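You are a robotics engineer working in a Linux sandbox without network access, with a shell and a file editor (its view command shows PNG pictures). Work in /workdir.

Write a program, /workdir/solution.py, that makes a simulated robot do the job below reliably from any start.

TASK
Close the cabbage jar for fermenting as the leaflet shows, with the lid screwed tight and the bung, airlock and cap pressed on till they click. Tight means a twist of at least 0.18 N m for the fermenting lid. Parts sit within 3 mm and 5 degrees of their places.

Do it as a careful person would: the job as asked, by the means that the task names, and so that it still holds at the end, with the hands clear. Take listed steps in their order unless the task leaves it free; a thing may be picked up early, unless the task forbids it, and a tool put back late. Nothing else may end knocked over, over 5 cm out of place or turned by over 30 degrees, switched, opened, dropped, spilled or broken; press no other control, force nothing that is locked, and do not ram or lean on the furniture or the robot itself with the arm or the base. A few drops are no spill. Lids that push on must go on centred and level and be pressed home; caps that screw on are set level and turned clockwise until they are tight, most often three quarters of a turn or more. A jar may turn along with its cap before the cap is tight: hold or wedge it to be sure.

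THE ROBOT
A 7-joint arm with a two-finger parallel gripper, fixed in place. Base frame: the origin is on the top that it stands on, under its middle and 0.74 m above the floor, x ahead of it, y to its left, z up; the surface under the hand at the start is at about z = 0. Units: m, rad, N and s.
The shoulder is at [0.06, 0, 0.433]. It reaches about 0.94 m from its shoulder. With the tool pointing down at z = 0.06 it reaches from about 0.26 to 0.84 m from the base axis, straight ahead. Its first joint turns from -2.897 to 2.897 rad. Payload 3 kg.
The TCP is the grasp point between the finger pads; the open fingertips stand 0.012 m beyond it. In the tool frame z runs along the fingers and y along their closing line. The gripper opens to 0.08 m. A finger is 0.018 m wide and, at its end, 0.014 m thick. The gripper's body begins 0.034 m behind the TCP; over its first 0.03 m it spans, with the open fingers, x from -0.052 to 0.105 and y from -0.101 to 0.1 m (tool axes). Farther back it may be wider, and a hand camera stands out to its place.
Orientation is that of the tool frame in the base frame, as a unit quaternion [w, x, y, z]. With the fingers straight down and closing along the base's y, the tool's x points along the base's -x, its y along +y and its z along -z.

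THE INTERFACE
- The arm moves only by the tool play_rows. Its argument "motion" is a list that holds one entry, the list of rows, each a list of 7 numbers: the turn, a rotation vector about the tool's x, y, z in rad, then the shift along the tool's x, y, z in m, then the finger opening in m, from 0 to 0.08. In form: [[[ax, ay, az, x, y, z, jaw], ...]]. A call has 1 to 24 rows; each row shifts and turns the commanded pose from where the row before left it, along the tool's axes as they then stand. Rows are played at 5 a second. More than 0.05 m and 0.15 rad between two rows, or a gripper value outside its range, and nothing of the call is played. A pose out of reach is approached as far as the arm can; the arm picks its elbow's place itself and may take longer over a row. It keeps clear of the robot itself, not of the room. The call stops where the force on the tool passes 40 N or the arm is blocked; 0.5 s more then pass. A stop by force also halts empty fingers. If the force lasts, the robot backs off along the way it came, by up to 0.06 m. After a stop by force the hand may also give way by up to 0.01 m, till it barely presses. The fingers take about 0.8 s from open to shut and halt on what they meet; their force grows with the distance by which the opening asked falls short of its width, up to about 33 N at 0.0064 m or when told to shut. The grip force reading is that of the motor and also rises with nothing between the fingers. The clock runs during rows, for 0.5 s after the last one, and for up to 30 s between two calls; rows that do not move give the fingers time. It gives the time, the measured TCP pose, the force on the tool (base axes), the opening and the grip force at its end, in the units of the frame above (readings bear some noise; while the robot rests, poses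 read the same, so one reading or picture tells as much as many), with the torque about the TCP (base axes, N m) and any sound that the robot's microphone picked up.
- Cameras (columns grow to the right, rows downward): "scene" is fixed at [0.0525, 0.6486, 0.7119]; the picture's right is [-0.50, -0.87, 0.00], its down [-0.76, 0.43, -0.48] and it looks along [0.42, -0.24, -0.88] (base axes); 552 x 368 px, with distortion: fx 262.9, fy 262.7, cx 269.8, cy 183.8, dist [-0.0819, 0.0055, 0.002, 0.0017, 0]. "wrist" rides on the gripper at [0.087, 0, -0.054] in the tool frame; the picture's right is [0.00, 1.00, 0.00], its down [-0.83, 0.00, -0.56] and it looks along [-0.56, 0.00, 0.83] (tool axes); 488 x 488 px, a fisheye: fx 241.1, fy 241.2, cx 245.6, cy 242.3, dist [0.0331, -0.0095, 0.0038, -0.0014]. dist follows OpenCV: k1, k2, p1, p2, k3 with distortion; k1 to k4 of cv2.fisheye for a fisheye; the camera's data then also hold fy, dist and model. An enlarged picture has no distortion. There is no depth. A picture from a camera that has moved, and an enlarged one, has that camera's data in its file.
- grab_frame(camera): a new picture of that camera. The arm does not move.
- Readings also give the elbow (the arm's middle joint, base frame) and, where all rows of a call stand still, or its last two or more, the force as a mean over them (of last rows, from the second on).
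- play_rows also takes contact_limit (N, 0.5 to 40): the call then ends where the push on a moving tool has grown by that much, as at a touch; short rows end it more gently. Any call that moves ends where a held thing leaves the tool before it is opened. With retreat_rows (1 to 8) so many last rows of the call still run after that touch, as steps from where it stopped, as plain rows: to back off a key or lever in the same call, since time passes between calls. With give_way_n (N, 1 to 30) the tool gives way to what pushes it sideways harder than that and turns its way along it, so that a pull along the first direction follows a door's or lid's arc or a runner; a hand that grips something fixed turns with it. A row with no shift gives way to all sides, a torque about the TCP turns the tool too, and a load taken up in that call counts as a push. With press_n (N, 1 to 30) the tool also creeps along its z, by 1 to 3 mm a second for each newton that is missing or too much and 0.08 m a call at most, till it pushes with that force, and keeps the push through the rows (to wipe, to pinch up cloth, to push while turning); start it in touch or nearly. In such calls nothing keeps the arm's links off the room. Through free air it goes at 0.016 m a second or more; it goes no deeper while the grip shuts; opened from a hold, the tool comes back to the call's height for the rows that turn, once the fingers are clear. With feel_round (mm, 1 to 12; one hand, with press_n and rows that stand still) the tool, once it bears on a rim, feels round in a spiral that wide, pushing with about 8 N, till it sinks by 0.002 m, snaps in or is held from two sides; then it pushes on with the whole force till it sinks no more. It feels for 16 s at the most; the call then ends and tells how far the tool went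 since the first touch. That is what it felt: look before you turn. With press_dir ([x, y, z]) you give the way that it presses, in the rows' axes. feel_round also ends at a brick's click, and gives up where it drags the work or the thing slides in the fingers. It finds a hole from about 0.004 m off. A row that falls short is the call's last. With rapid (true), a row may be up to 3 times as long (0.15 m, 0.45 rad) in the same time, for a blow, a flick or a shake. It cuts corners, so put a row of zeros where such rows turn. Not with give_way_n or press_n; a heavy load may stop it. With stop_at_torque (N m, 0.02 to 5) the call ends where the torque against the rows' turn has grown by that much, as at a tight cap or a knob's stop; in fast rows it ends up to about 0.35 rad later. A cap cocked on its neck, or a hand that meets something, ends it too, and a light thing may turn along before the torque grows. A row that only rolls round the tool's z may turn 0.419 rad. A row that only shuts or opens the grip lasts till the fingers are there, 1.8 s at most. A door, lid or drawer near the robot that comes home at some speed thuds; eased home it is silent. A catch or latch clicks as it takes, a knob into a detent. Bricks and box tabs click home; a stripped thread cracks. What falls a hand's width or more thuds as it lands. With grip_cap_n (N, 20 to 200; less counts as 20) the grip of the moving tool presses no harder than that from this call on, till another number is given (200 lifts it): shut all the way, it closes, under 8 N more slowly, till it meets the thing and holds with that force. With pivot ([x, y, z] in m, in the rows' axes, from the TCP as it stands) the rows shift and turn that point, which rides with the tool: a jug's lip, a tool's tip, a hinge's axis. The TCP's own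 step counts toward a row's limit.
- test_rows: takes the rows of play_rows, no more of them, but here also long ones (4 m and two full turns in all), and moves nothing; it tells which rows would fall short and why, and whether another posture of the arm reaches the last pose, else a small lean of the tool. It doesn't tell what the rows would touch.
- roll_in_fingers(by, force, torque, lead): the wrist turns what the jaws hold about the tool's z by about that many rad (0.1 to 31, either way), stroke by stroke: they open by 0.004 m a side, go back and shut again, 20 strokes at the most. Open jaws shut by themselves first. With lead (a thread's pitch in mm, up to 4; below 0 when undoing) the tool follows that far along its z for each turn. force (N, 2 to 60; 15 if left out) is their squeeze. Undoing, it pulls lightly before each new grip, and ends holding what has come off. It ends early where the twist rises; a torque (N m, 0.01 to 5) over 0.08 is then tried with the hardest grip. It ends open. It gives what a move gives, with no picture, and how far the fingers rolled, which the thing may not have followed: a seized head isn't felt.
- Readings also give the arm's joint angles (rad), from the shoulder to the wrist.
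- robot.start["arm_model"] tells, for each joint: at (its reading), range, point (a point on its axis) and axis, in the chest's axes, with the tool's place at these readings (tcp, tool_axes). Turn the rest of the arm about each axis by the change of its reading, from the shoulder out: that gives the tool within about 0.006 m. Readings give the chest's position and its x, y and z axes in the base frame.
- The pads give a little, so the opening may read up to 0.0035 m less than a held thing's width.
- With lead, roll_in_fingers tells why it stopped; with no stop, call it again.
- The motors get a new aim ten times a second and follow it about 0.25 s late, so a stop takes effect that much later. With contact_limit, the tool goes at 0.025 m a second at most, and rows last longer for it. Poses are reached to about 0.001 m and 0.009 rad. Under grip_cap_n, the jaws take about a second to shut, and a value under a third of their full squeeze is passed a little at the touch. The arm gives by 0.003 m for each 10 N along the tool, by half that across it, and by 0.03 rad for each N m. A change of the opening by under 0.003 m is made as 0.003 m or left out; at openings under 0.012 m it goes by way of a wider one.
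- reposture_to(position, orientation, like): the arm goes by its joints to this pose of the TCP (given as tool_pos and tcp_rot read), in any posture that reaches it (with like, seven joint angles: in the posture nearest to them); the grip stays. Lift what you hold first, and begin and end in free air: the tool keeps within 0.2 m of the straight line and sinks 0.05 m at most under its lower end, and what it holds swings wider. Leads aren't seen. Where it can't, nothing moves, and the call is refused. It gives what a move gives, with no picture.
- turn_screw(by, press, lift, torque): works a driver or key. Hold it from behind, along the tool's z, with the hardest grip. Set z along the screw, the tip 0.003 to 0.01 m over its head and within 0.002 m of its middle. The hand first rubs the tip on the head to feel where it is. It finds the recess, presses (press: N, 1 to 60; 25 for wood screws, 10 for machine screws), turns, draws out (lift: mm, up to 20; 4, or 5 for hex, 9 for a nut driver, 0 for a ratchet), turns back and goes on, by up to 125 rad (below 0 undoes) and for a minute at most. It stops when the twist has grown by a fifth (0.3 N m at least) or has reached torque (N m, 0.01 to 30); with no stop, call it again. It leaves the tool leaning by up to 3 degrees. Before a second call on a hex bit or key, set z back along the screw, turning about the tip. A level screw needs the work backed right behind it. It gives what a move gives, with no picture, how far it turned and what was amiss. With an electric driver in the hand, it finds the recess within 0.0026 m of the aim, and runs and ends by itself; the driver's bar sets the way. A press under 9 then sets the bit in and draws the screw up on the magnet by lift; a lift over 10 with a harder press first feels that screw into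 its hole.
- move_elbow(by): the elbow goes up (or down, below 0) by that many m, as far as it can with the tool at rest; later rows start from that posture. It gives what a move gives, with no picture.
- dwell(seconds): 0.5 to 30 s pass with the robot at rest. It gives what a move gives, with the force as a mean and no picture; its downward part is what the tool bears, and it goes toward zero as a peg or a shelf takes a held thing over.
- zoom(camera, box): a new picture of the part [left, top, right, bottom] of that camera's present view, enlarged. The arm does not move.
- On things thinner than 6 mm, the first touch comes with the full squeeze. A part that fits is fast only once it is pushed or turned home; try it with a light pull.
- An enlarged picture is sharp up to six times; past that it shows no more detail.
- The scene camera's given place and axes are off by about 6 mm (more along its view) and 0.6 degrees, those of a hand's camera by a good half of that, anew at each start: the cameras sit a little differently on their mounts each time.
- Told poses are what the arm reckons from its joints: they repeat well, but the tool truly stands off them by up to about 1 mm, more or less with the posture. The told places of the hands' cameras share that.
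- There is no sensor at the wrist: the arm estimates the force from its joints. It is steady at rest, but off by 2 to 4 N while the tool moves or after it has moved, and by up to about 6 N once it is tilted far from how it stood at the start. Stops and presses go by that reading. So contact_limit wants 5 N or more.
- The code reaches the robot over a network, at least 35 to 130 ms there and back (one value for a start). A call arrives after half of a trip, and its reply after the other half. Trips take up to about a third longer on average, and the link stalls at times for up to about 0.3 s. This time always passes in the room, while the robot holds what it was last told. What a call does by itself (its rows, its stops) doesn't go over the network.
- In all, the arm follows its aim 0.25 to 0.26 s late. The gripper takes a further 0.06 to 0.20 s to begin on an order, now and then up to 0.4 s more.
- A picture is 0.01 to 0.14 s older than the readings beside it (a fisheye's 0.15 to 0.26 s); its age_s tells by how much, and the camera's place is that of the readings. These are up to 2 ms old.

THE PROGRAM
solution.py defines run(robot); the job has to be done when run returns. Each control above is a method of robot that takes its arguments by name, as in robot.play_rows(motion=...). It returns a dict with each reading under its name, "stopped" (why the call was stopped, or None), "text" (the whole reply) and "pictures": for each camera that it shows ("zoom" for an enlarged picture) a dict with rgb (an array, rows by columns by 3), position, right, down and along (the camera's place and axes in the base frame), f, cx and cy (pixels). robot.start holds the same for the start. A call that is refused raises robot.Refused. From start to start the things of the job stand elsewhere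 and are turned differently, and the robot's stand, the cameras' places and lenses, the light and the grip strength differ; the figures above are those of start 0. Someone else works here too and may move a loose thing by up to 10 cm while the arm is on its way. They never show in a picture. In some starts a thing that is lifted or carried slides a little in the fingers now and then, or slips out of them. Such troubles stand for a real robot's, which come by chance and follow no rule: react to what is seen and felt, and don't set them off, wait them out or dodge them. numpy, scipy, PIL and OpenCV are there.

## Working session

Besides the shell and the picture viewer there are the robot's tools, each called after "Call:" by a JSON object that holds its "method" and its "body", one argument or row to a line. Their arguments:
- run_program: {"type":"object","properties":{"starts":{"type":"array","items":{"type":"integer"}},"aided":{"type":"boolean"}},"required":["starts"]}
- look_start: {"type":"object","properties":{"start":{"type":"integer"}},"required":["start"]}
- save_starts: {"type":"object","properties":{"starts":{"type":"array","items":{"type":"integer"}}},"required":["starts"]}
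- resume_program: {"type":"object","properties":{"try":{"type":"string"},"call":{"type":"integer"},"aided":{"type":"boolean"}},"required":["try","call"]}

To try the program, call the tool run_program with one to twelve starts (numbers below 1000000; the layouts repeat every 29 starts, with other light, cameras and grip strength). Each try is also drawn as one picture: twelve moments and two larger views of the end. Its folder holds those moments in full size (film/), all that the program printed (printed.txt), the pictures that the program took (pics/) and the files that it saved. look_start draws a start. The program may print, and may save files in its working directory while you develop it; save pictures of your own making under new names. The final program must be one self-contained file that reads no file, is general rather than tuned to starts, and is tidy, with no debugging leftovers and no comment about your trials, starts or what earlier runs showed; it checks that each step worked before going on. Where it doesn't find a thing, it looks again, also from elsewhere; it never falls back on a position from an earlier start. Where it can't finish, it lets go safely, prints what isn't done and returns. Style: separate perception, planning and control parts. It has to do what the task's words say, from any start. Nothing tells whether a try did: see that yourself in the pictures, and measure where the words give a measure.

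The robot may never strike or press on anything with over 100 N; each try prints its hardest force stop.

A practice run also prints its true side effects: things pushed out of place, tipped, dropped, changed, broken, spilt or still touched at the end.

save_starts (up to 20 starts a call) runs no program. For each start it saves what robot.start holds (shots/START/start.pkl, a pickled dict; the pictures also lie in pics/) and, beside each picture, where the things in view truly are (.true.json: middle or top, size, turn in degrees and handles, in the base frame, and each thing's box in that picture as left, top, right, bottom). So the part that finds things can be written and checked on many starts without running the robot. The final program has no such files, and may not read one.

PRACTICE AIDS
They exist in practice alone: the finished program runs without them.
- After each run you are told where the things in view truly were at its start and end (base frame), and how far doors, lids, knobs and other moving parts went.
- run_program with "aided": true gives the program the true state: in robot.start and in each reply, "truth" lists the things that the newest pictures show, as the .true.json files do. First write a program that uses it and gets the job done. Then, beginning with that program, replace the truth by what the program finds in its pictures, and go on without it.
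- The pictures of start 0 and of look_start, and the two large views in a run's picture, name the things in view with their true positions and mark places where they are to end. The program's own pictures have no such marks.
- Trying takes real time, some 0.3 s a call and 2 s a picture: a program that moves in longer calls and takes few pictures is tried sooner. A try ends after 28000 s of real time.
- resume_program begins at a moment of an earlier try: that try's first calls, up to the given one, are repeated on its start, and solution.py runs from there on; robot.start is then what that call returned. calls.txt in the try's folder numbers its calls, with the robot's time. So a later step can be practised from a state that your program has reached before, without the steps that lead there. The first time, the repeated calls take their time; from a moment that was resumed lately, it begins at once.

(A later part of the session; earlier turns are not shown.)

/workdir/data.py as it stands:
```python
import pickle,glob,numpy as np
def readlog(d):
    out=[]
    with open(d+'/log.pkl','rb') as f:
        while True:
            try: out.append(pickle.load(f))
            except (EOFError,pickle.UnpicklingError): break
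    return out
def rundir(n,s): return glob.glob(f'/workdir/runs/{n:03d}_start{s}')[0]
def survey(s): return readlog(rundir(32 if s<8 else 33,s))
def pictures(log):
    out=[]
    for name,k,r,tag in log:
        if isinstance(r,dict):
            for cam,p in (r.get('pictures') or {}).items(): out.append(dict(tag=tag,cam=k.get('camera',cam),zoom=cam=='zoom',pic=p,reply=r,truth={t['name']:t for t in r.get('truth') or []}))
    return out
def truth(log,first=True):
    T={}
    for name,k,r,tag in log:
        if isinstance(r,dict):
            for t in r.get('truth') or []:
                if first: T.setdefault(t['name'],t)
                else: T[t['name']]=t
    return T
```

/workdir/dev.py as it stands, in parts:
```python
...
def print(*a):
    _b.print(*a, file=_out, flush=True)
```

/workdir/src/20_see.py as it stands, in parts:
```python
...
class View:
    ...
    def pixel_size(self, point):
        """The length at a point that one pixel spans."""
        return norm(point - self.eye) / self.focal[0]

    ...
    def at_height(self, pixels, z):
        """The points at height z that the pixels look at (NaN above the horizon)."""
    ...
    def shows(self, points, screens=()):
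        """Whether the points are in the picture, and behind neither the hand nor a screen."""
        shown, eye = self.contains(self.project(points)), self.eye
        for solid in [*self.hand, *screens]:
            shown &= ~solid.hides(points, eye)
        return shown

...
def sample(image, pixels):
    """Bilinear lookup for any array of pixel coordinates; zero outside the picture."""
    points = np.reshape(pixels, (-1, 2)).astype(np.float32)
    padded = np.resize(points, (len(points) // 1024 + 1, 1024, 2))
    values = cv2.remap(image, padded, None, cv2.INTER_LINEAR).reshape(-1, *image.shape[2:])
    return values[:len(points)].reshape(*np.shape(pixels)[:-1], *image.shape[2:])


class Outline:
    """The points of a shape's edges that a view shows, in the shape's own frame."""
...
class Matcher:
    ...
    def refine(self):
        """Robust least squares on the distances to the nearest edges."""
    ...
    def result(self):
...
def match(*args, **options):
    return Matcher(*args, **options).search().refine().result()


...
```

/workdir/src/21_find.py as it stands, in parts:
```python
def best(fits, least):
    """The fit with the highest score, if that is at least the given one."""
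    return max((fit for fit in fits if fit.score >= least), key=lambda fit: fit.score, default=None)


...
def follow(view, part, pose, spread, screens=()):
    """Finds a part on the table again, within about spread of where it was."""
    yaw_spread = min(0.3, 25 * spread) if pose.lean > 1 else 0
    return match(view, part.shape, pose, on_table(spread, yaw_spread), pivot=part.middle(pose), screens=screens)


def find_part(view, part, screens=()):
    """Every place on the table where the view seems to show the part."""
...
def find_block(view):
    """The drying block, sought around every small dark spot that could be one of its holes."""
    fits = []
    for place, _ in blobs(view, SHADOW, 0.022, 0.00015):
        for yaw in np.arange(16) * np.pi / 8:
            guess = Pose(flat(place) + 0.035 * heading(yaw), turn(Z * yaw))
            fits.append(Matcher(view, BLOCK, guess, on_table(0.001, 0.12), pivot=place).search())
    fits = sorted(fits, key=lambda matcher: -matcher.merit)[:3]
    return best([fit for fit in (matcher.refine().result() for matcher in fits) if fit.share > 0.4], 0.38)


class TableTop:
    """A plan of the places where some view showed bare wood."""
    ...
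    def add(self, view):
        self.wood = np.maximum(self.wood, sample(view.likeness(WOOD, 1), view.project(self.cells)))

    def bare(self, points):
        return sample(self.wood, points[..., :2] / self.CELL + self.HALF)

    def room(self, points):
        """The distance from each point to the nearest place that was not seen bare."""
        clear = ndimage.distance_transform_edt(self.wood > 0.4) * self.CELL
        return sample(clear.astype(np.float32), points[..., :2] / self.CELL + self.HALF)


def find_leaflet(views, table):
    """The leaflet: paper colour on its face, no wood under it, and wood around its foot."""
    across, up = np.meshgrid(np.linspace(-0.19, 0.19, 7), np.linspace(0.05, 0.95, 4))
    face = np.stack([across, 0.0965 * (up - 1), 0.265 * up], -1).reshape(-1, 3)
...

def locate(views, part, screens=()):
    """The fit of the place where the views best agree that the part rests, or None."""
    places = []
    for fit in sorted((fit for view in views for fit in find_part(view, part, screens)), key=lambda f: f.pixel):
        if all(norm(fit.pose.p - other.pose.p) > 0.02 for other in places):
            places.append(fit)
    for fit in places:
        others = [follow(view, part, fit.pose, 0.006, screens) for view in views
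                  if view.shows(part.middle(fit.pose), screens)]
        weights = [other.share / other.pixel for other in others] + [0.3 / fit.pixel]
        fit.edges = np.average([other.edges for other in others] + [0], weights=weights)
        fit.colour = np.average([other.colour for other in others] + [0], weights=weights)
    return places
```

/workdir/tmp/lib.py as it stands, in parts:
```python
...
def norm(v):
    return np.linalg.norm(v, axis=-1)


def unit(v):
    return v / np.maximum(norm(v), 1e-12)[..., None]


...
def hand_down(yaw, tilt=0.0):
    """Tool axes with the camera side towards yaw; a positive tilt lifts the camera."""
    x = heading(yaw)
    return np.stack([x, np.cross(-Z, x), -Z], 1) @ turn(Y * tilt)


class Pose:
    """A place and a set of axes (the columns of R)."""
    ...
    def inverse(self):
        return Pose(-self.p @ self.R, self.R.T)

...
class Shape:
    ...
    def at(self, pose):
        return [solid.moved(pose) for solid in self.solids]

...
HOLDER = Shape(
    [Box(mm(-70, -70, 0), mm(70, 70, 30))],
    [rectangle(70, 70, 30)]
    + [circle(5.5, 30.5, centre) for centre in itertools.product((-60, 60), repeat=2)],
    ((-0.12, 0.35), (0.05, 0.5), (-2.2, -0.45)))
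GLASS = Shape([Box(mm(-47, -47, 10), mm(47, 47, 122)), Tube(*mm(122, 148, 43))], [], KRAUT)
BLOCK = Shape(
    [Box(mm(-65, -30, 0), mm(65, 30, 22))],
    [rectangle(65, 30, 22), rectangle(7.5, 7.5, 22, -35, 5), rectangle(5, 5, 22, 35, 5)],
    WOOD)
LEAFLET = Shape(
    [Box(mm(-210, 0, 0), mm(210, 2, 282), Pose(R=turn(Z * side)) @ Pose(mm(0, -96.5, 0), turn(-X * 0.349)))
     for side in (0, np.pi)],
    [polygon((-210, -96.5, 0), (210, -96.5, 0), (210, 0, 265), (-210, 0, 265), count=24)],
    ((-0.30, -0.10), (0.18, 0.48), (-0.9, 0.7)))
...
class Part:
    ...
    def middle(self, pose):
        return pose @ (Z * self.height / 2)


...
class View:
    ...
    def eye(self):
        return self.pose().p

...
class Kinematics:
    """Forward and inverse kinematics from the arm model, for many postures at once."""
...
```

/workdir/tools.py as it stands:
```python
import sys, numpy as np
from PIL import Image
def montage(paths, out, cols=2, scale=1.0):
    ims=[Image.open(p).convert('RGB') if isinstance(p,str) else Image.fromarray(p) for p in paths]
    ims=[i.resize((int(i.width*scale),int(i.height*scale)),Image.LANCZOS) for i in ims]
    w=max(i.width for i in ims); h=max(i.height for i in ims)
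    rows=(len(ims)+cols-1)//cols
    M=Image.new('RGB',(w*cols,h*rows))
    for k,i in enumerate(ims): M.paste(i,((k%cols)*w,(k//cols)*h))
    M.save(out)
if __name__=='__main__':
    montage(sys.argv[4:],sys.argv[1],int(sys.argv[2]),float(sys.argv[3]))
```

```bash
cd /workdir; cat > t7.py <<'E'
from dv import *
log=survey(0); st=log[0][2]; k=Kinematics(st)
print(np.round(k.low,2),np.round(k.high,2)); print(np.round(k.points,3)); print(np.round(k.axes,2)); print(k.tool.p, np.round(k.rest,2))
print(hand_down(0,0.3).round(2))
print([ (n,r['text']) for n,kk,r,t in log if isinstance(r,dict)][2])
print({a:b for a,b in [r for n,kk,r,t in log if n=='zoom'][0].items() if a not in('pictures','truth')})
E
python t7.py; cat lib0.py | head -120; cat runs/031_start13/printed.txt | cut -c1-420 | head -40
```

```text
[-2.86 -1.73 -2.86  0.1  -2.86 -0.58 -3.65] [2.86 1.73 2.86 3.04 2.86 3.12 2.08]
[[ 0.06   0.     0.433]
 [ 0.06   0.     0.433]
 [ 0.043 -0.019  0.748]
 [ 0.095  0.044  0.755]
 [ 0.326  0.323  0.603]
 [ 0.326  0.323  0.603]
 [ 0.383  0.391  0.496]]
[[ 0.    0.    1.  ]
 [-0.74  0.67  0.  ]
 [-0.05 -0.06  1.  ]
 [-0.77  0.64 -0.  ]
 [ 0.52  0.63 -0.57]
 [-0.77  0.64 -0.  ]
 [ 0.   -0.   -1.  ]]
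[0.38255636 0.39084708 0.396     ] [ 0.84 -0.08  0.04  2.26  0.    0.96  0.88]
[[ 0.96  0.    0.3 ]
 [ 0.   -1.    0.  ]
 [ 0.3   0.   -0.96]]
('dwell', 'time: 3.0\ntool_pos: [0.2241, 0.3867, 0.3802]\ntcp_rot: [0.0, -0.551, 0.834, 0.002]\nwrist_force: [1.0, 0.2, 1.5]\nmean force: [0.88, 0.22, 1.43]\ntorque: [0.07, 0.11, 0.07]\nopening: 0.08\ngrasp_force: 0.1\njoint angles: [1.127, -0.321, 0.04, 2.557, 0.021, 0.904, -0.016]\nelbow: [0.048, -0.018, 0.7592]\nchest position: [0.0001, 0.0001, 0.433]\nchest axes: [[1.0, 0.0, 0.0], [0.0, 1.0, 0.0], [0.0, 0.0, 1.0]]')
{'stopped': None, 'text': '1.90 times; it has an f, cx and cy of its own', '1.90 times; it has an f, cx and cy of its own': ''}
import numpy as np, pickle, cv2
from scipy.spatial.transform import Rotation as Rot
def q2R(q): return Rot.from_quat([q[1],q[2],q[3],q[0]]).as_matrix()
def R2q(R):
    q=Rot.from_matrix(R).as_quat(); return [q[3],q[0],q[1],q[2]]
def rv2R(v): return Rot.from_rotvec(v).as_matrix()
def down(yaw,tilt=0):
    x=np.array([np.cos(yaw),np.sin(yaw),0]); z=np.array([0,0,-1.]); R=np.stack([x,np.cross(z,x),z],1)
    return R@rv2R([0,tilt,0])
def az(p): return np.arctan2(p[1],p[0]-0.06)
CAMP=np.array([0.087,0,-0.054]); CAMR=np.array([[0,1,0],[-0.8267,0,-0.5627],[-0.5627,0,0.8267]]).T
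def fish(pic,P):
    c=np.array(pic['position']);R=np.stack([pic['right'],pic['down'],pic['along']],1); v=(np.atleast_2d(P)-c)@R
    r=np.hypot(v[:,0],v[:,1])+1e-12; th=np.arctan2(r,v[:,2]); k=pic['dist']
    td=th*(1+k[0]*th**2+k[1]*th**4+k[2]*th**6+k[3]*th**8)
    return np.stack([pic['cx']+pic['f']*td*v[:,0]/r,pic['cy']+pic['fy']*td*v[:,1]/r],1)
WR=dict(f=241.1,fy=241.2,cx=245.6,cy=242.3,dist=[0.0331,-0.0095,0.0038,-0.0014])
class Arm:
    def __init__(s,robot):
        s.r=robot; s.last=robot.start; s.jaw=0.08; s.p,s.R=s.pose(); s.shots=[]; s.T={}; s.upd(robot.start)
    def upd(s,r):
        for t in r.get('truth',[]): s.T[t['name']]=t
    def pose(s): return np.array(s.last['tool_pos']),q2R(s.last['tcp_rot'])
    def sync(s): s.p,s.R=s.pose()
    def st(s,tag):
        l=s.last; p1,R1=s.pose()
        extra={k:v for k,v in l.items() if k not in('stopped','text','time','tool_pos','tcp_rot','wrist_force','torque','opening','grasp_force','joint angles','elbow',"joints allow a turn about the tool's z of",'chest position','chest axes','truth','pictures')}
        print(tag,'t',l['time'],'p',l['tool_pos'],'e',np.round((p1-s.p)*1000,1),np.round(np.degrees(Rot.from_matrix(R1@s.R.T).as_rotvec()),1),'F',l['wrist_force'],'T',l['torque'],'o',l['opening'],l['grasp_force'],'|'.join(x for x in l['text'].split('\n') if not x.startswith(('time','tool_pos','tcp_rot','wrist_force','torque:','opening','grasp_force','joint angles','elbow','joints allow','chest'))),[k for k in extra if k!='mean force'] or '')
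    def play(s,rows,**k):
        s.last=s.r.play_rows(motion=[[list(map(float,r)) for r in rows]],**k)
        for r in rows: s.p=s.p+s.R@np.array(r[3:6],float); s.R=s.R@rv2R(r[:3])
        return s.last
    def rows(s,p,R,step=0.04,astep=0.14,jaw=None):
        p0,R0=s.p,s.R; p=np.array(p,float)
        if jaw is not None: s.jaw=jaw
        rv=Rot.from_matrix(R0.T@R).as_rotvec()
        n=int(max(1,np.ceil(np.linalg.norm(p-p0)/step),np.ceil(np.linalg.norm(rv)/astep)))
        return [[*(rv/n),*((R0@rv2R(rv*i/n)).T@(p-p0)/n),s.jaw] for i in range(n)]
    def go(s,p,R=None,step=0.04,jaw=None,still=0,quiet=False,**k):
        if R is None: R=s.R
        rows=s.rows(p,R,step,jaw=jaw)+[[0,0,0,0,0,0,s.jaw]]*still
        for i in range(0,len(rows),24):
            s.play(rows[i:i+24],**k)
            if s.last['stopped']: break
        off=np.linalg.norm(s.pose()[0]-s.p)>0.002
        if not quiet or off or s.last['stopped']: s.st('go')
        if off or s.last['stopped']: s.sync()
        return s.last
    def grip(s,jaw,**k):
        s.jaw=jaw; s.play([[0,0,0,0,0,0,jaw]],**k); s.st('grip'); return s.last
    def look(s,P,half,tag=''):
        p,R=s.pose(); c=p+R@CAMP; RR=R@CAMR
        pic=dict(WR,position=c,right=RR[:,0],down=RR[:,1],along=RR[:,2])
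        u=fish(pic,np.array(P))[0]; h=max(41,half/np.linalg.norm(P-c)*241)
        r=s.r.zoom(camera='wrist',box=[int(max(0,u[0]-h)),int(max(0,u[1]-h)),int(min(488,u[0]+h)),int(min(488,u[1]+h))]); s.upd(r)
        s.keep(tag,r['pictures']['zoom'],r); return r
    def keep(s,tag,pic,r):
        s.shots.append(dict(tag=tag,pic=pic,last={k:v for k,v in s.last.items() if k!='pictures'},truth=r.get('truth'))); pickle.dump(s.shots,open('shots.pkl','wb'))
    def scene(s,P,half,tag=''):
        if not hasattr(s,'S'): s.S=s.r.start['pictures']['scene'] if 'scene' in s.r.start['pictures'] else s.r.grab_frame(camera='scene')['pictures']['scene']
        pic=s.S; K=np.array([[pic['f'],0,pic['cx']],[0,pic['fy'],pic['cy']],[0,0,1]])
        v=(np.array(P)-pic['position'])@np.array([pic['right'],pic['down'],pic['along']]).T
        u=cv2.projectPoints(v[None],np.zeros(3),np.zeros(3),K,np.array(pic['dist'],float))[0].ravel(); h=max(30,half/v[2]*pic['f'])
        r=s.r.zoom(camera='scene',box=[int(max(0,u[0]-h)),int(max(0,u[1]-h)),int(min(552,u[0]+h)),int(min(368,u[1]+h))]); s.upd(r)
        s.keep(tag,r['pictures']['zoom'],r); return r
    def tr(s,n): t=s.T.get(n); print('   TRUTH',t); return t
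POS={'follower disc':(0.4876,-0.3526),'rim seal':(0.5256,-0.1206),'fermenting lid':(0.6504,-0.352),'stoneware weight':(0.7777,-0.1375),'airlock cap':(-0.0683,-0.3605),'airlock bell':(0.1912,-0.2361),'rubber bung':(0.1264,-0.3639)}
J=np.array([0.36,-0.255,0]); Z=np.array([0,0,1.])
def fine(a,p,R,up=0.012):
    a.go(p+Z*(up+0.008),R,quiet=True); a.go(p+Z*up,quiet=True); a.sync(); a.go(p+Z*up/2,R,quiet=True); a.sync(); a.go(p,R,still=2)
def pick(a,n,z,jaw,close=0,off=0,yaw=0,**k):
    c=np.array([*POS[n],0]); R=down(az(c)+np.pi+yaw); g=c+R[:,1]*off
    a.go([*a.p[:2],0.32],quiet=True); a.go(g+Z*0.32,R,quiet=True,jaw=jaw)
    fine(a,g+Z*(z+0.04),R); a.go(g+Z*z,R,contact_limit=8)
    a.grip(close,**k); a.go(g+Z*0.32,quiet=True)
RJ=down(az(J)+np.pi)

def tilted(a,theta):
    """tool for an airlock whose stem points along a"""
    a=np.array(a,float); z=-Z*np.cos(theta)+a*np.sin(theta); x=a*np.cos(theta)+Z*np.sin(theta)
    return np.stack([x,np.cross(z,x),z],1)
go t 347.6 p [0.3604, -0.2551, 0.2749] e [ 0.1  0.1 -0.1] [ 0.3 -0.1  0.3] F [-0.8, 0.2, -1.4] T [-0.18, -0.05, -0.16] o 0.0391 25.5  
go t 351.2 p [0.3633, -0.2551, 0.2678] e [ 0.   0.1 -0.2] [ 0.  -0.2 -0.2] F [-2.0, 0.4, -2.3] T [-0.35, -0.22, -0.01] o 0.0391 25.3 mean force: [-1.76, 0.38, -2.31] 
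go t 352.4 p [0.3634, -0.2554, 0.2611] e [ 0.1 -0.2 21.1] [-0.   0.  -0.2] F [0.6, 1.1, -1.8] T [-0.33, 0.15, -0.15] o 0.0391 24.9 stopped in row 1: the force on the tool changed by as much as was asked; the commanded pose now lies on the row's line, as far along as the tool got ['stopped in row 1']
   TRUTH {'name': 'airlock cap', 'centre': [0.363, -0.256, 0.254], 'size': [0.04, 0.04, 0.015], 'yaw': 72.0, 'tilt': 1, 'foot_top_z': [0.245, 0.262]}
   TRUTH {'name': 'airlock', 'centre': [0.36, -0.256, 0.207], 'size': [0.034, 0.034, 0.079], 'yaw': 115.0, 'tilt': 1, 'foot_top_z': [0.167, 0.246]}
go t 353.3 p [0.3629, -0.2547, 0.2707] e [-0.5  0.7 -0.4] [0. 0. 0.] F [0.1, 0.3, -2.3] T [-0.23, -0.01, -0.11] o 0.0391 25.7  
go t 356.8 p [0.3604, -0.2528, 0.2678] e [ 0.1  0.4 -0.2] [-0.1 -0.1  0.2] F [1.0, 0.7, -2.1] T [-0.18, 0.01, -0.1] o 0.0391 25.3 mean force: [1.06, 0.79, -2.24] 
go t 358.0 p [0.3605, -0.2534, 0.2607] e [ 0.2 -0.2 20.7] [-0.1 -0.2  0.2] F [1.1, 1.2, -0.8] T [-0.27, 0.08, -0.19] o 0.0391 25.1 stopped in row 1: the force on the tool changed by as much as was asked; the commanded pose now lies on the row's line, as far along as the tool got ['stopped in row 1']
   TRUTH {'name': 'airlock cap', 'centre': [0.36, -0.254, 0.253], 'size': [0.04, 0.04, 0.015], 'yaw': 72.0, 'tilt': 4, 'foot_top_z': [0.244, 0.263]}
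   TRUTH {'name': 'airlock', 'centre': [0.36, -0.256, 0.207], 'size': [0.034, 0.034, 0.079], 'yaw': 115.0, 'tilt': 1, 'foot_top_z': [0.167, 0.246]}
go t 358.9 p [0.3607, -0.2534, 0.2707] e [0.2 0.  0. ] [-0.1  0.1 -0. ] F [-0.6, 1.9, -2.4] T [-0.34, -0.19, -0.1] o 0.0391 25.2  
go t 362.4 p [0.3591, -0.2551, 0.2679] e [ 0.1  0.1 -0.1] [ 0.2 -0.2 -0.2] F [1.5, -0.4, 0.0] T [-0.05, 0.1, -0.03] o 0.0391 25.1 mean force: [1.63, -0.24, -0.38] 
go t 364.1 p [0.3595, -0.2551, 0.2514] e [ 0.5  0.1 11.4] [ 0.3 -0.1 -0.2] F [-0.5, 1.3, 0.5] T [-0.13, -0.1, -0.01] o 0.0391 24.9 stopped in row 1: the force on the tool changed by as much as was asked; the commanded pose now lies on the row's line, as far along as the tool got ['stopped in row 1']
   TRUTH {'name': 'airlock cap', 'centre': [0.359, -0.256, 0.244], 'size': [0.04, 0.04, 0.015], 'yaw': 72.0, 'tilt': 2, 'foot_top_z': [0.236, 0.253]}
   TRUTH {'name': 'airlock', 'centre': [0.36, -0.255, 0.207], 'size': [0.034, 0.034, 0.079], 'yaw': 116.0, 'tilt': 1, 'foot_top_z': [0.167, 0.246]}
press 6 t 366.4 p [0.3602, -0.2553, 0.2509] e [ 0.7 -0.2 -0.5] [0. 0. 0.] F [-0.4, 2.2, 4.4] T [-0.17, 0.05, -0.08] o 0.0391 25.3 mean force: [-0.05, 2.04, 5.3] 
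press 10 t 368.6 p [0.3605, -0.2557, 0.2496] e [ 1.  -0.6 -1.8] [-0.1 -0.2 -0. ] F [0.0, 2.1, 8.7] T [-0.17, -0.03, -0.02] o 0.0391 26.0 mean force: [0.14, 2.3, 8.68]|heard: snap ['heard']
   TRUTH {'name': 'airlock cap', 'centre': [0.36, -0.256, 0.243], 'size': [0.04, 0.04, 0.015], 'yaw': 72.0, 'tilt': 1, 'foot_top_z': [0.235, 0.25]}
   TRUTH {'name': 'airlock', 'centre': [0.36, -0.256, 0.206], 'size': [0.034, 0.034, 0.079], 'yaw': 116.0, 'tilt': 1, 'foot_top_z': [0.167, 0.246]}
```

```bash
cd /workdir; python - <<'E'
p='/workdir/src/21_find.py'; s=open(p).read()
a=s.index('def locate(')
s=s[:a]+'''def locate(views, part, screens=()):
    """The pose on the table where the views best agree that the part rests, or None."""
    places = []
    for fit in sorted((fit for view in views for fit in find_part(view, part, screens)), key=lambda f: f.pixel):
        if all(norm(fit.pose.p - other.pose.p) > 0.02 for other in places):
            places.append(fit)
    for fit in places:
        seen = [fit] + [follow(view, part, fit.pose, 0.006, screens) for view in views
                        if view.shows(part.middle(fit.pose), screens)]
        fit.edges, fit.colour = np.average([(other.edges, other.colour) for other in seen], 0,
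                                           [other.share / other.pixel for other in seen])
    fit = best(places, 0.48)
    return fit and fit.pose


def find_in_hand(view, part, tool, hold):
    """The tool's pose in the frame of the part that it holds, or None if the part is gone."""
    sway = 0.04 if part.offset else 0.01
    fit = match(view, part.shape, tool @ hold.inverse(), (0.003, 0.0005, 0.003, sway, 0.08, sway),
                axes=tool.R, pivot=tool.p)
    note("in hand", part.name, fit, tool.inverse() @ fit.pose, hold.inverse())
    return fit.pose.inverse() @ tool if fit.edges > 0.35 else None


def find_on_jar(views, part, guess, spread, screens):
    """The fit of a part on the jar to views from different sides."""
    fits = [match(view, part.shape, guess, spread, screens=screens) for view in views]
    note("on jar", part.name, *fits)
    weights = [fit.edges ** 4 + 1e-9 for fit in fits]
    rays = [np.eye(3) - 0.98 * np.outer(*[unit(fit.pose.p - view.eye)] * 2) for fit, view in zip(fits, views)]
    return fits


class World:
    """What is known about the things on the table."""

    def __init__(self):
        self.holder = self.leaflet = self.block = None
        self.loose = {}
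        self.fitted = {}
        self.table = TableTop()

    def fixtures(self):
        placed = ((LEAFLET, self.leaflet), (BLOCK, self.block), (HOLDER, self.holder))
        return STAND + [solid for shape, pose in placed if pose for solid in shape.at(pose)]

    def jar(self):
        stack = [solid for part, pose in self.fitted.items() for solid in part.shape.at(pose)]
        return GLASS.at(self.holder) + stack if self.holder else []

    def obstacles(self, but=None):
        return self.fixtures() + [solid for part, pose in self.loose.items() if part is not but
                                  for solid in part.shape.at(pose)]

    def screens(self):
        return self.fixtures() + self.jar()

    def seat(self, part):
        """Where the part belongs: upright, on the axis of the part that carries it."""
        below = self.fitted.get(CARRIER.get(part))
        place = CARRIER[part].top(below) if below else self.holder.p
        return Pose(place).at_height(part.seat + self.holder.p[2])

    def study(self, views, wanted):
        """Takes in wide views: drops what is no longer in its place, and seeks what is missing."""
        for view in views:
            self.table.add(view)
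            self._verify(view)
        self.leaflet = self.leaflet or find_leaflet(views, self.table)
        for view in views:
            self.block = self.block or find_block(view)
        for part in wanted:
            pose = self.loose.get(part) or locate(views, part, self.screens())
            if pose:
                self.loose[part] = pose

    def _verify(self, view):
        for part, pose in list(self.loose.items()):
            screens = self.obstacles(but=part) + self.jar()
            if view.pixel_size(pose.p) < 0.0026 and Outline(view, part.shape, pose, screens).share > 0.8:
                fit = follow(view, part, pose, 0.003, screens)
                if fit.score < 0.35:
                    note("gone", part.name, fit)
                    del self.loose[part]
'''
s=s.replace('''    return best([fit for fit in (matcher.refine().result() for matcher in fits) if fit.share > 0.4], 0.38)
''','''    fits = [matcher.refine().result() for matcher in fits]
    return next((fit.pose for fit in fits if fit.share > 0.6 and fit.edges > 0.9), None)
''')
s=s.replace('''    def room(self, points):
        """The distance from each point to the nearest place that was not seen bare."""
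        clear = ndimage.distance_transform_edt(self.wood > 0.4) * self.CELL
        return sample(clear.astype(np.float32), points[..., :2] / self.CELL + self.HALF)
''','''    def room(self, points):
        """The distance from each point to the nearest place that was not seen bare."""
        return self._read(ndimage.distance_transform_edt(self.wood > 0.4) * self.CELL, points)

    def doubt(self, points):
        """1 for low points over a wide patch that was not seen bare, where anything may stand."""
        covered = ndimage.binary_opening(self.wood < 0.4, np.ones((8, 8)))
        return self._read(ndimage.binary_dilation(covered, iterations=3), points) * (points[..., 2] < 0.16)
''').replace('''    def bare(self, points):
        return sample(self.wood, points[..., :2] / self.CELL + self.HALF)
''','''    def _read(self, plan, points):
        return sample(plan.astype(np.float32), points[..., :2] / self.CELL + self.HALF)

    def bare(self, points):
        return self._read(self.wood, points)
''')
open(p,'w').write(s)
E
sed -n 1,45p src/21_find.py
```

```text
def best(fits, least):
    """The fit with the highest score, if that is at least the given one."""
    return max((fit for fit in fits if fit.score >= least), key=lambda fit: fit.score, default=None)


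def find_holder(view):
    """The jar's holder, sought around every patch of shredded cabbage."""
    fits = []
    for place, _ in blobs(view, KRAUT, 0.08, 0.008, wood_around=0):
        for yaw in np.arange(4) * np.pi / 8:
            guess = Pose(flat(place), turn(Z * yaw))
            fits.append(match(view, HOLDER, guess, on_table(0.012, 0.15), screens=GLASS.at(guess)))
    return best([fit for fit in fits if fit.share > 0.25], 0.42)


def calibrate(views, holder):
    """Fits the hand camera's mounting error and the holder's pose together, to views from
    different sides. Returns the holder's pose, or None if the views do not agree."""
    camera, found = views[0].camera, []
    for view in views:
        fit = match(view, HOLDER, holder, (0.006, 0.006, 0.004, 0.015, 0.015, 0.03), screens=GLASS.at(holder))
        if fit.edges > 0.45:
            outline = Outline(view, HOLDER, fit.pose, GLASS.at(fit.pose))
            offset, contrast = view.find_edges(outline.pixels, outline.normals, 2)
            seen = outline.pixels + offset[:, None] * outline.normals
            found.append((outline, seen, np.clip(contrast / 8, 0, 1)))
    if len(found) < 2:
        return None
    spread = np.r_[[0.002] * 3, [0.004] * 3, 0.02, 0.02, 0.001, 0.1]

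    def pose_of(state):
        return holder.turned(Z * state[9]) + state[6:9]

    def misses(state):
        return np.concatenate([
            ((outline.view.project(pose_of(state) @ outline.points, state[:6]) - seen)
             * outline.normals).sum(1) * weight for outline, seen, weight in found])

    state = least_squares(lambda s: np.r_[misses(s * spread), s], np.zeros(10), loss="soft_l1").x * spread
    if np.median(abs(misses(state))) > 1.0:
        return None
    camera.error = state[:6]
    return pose_of(state)
```

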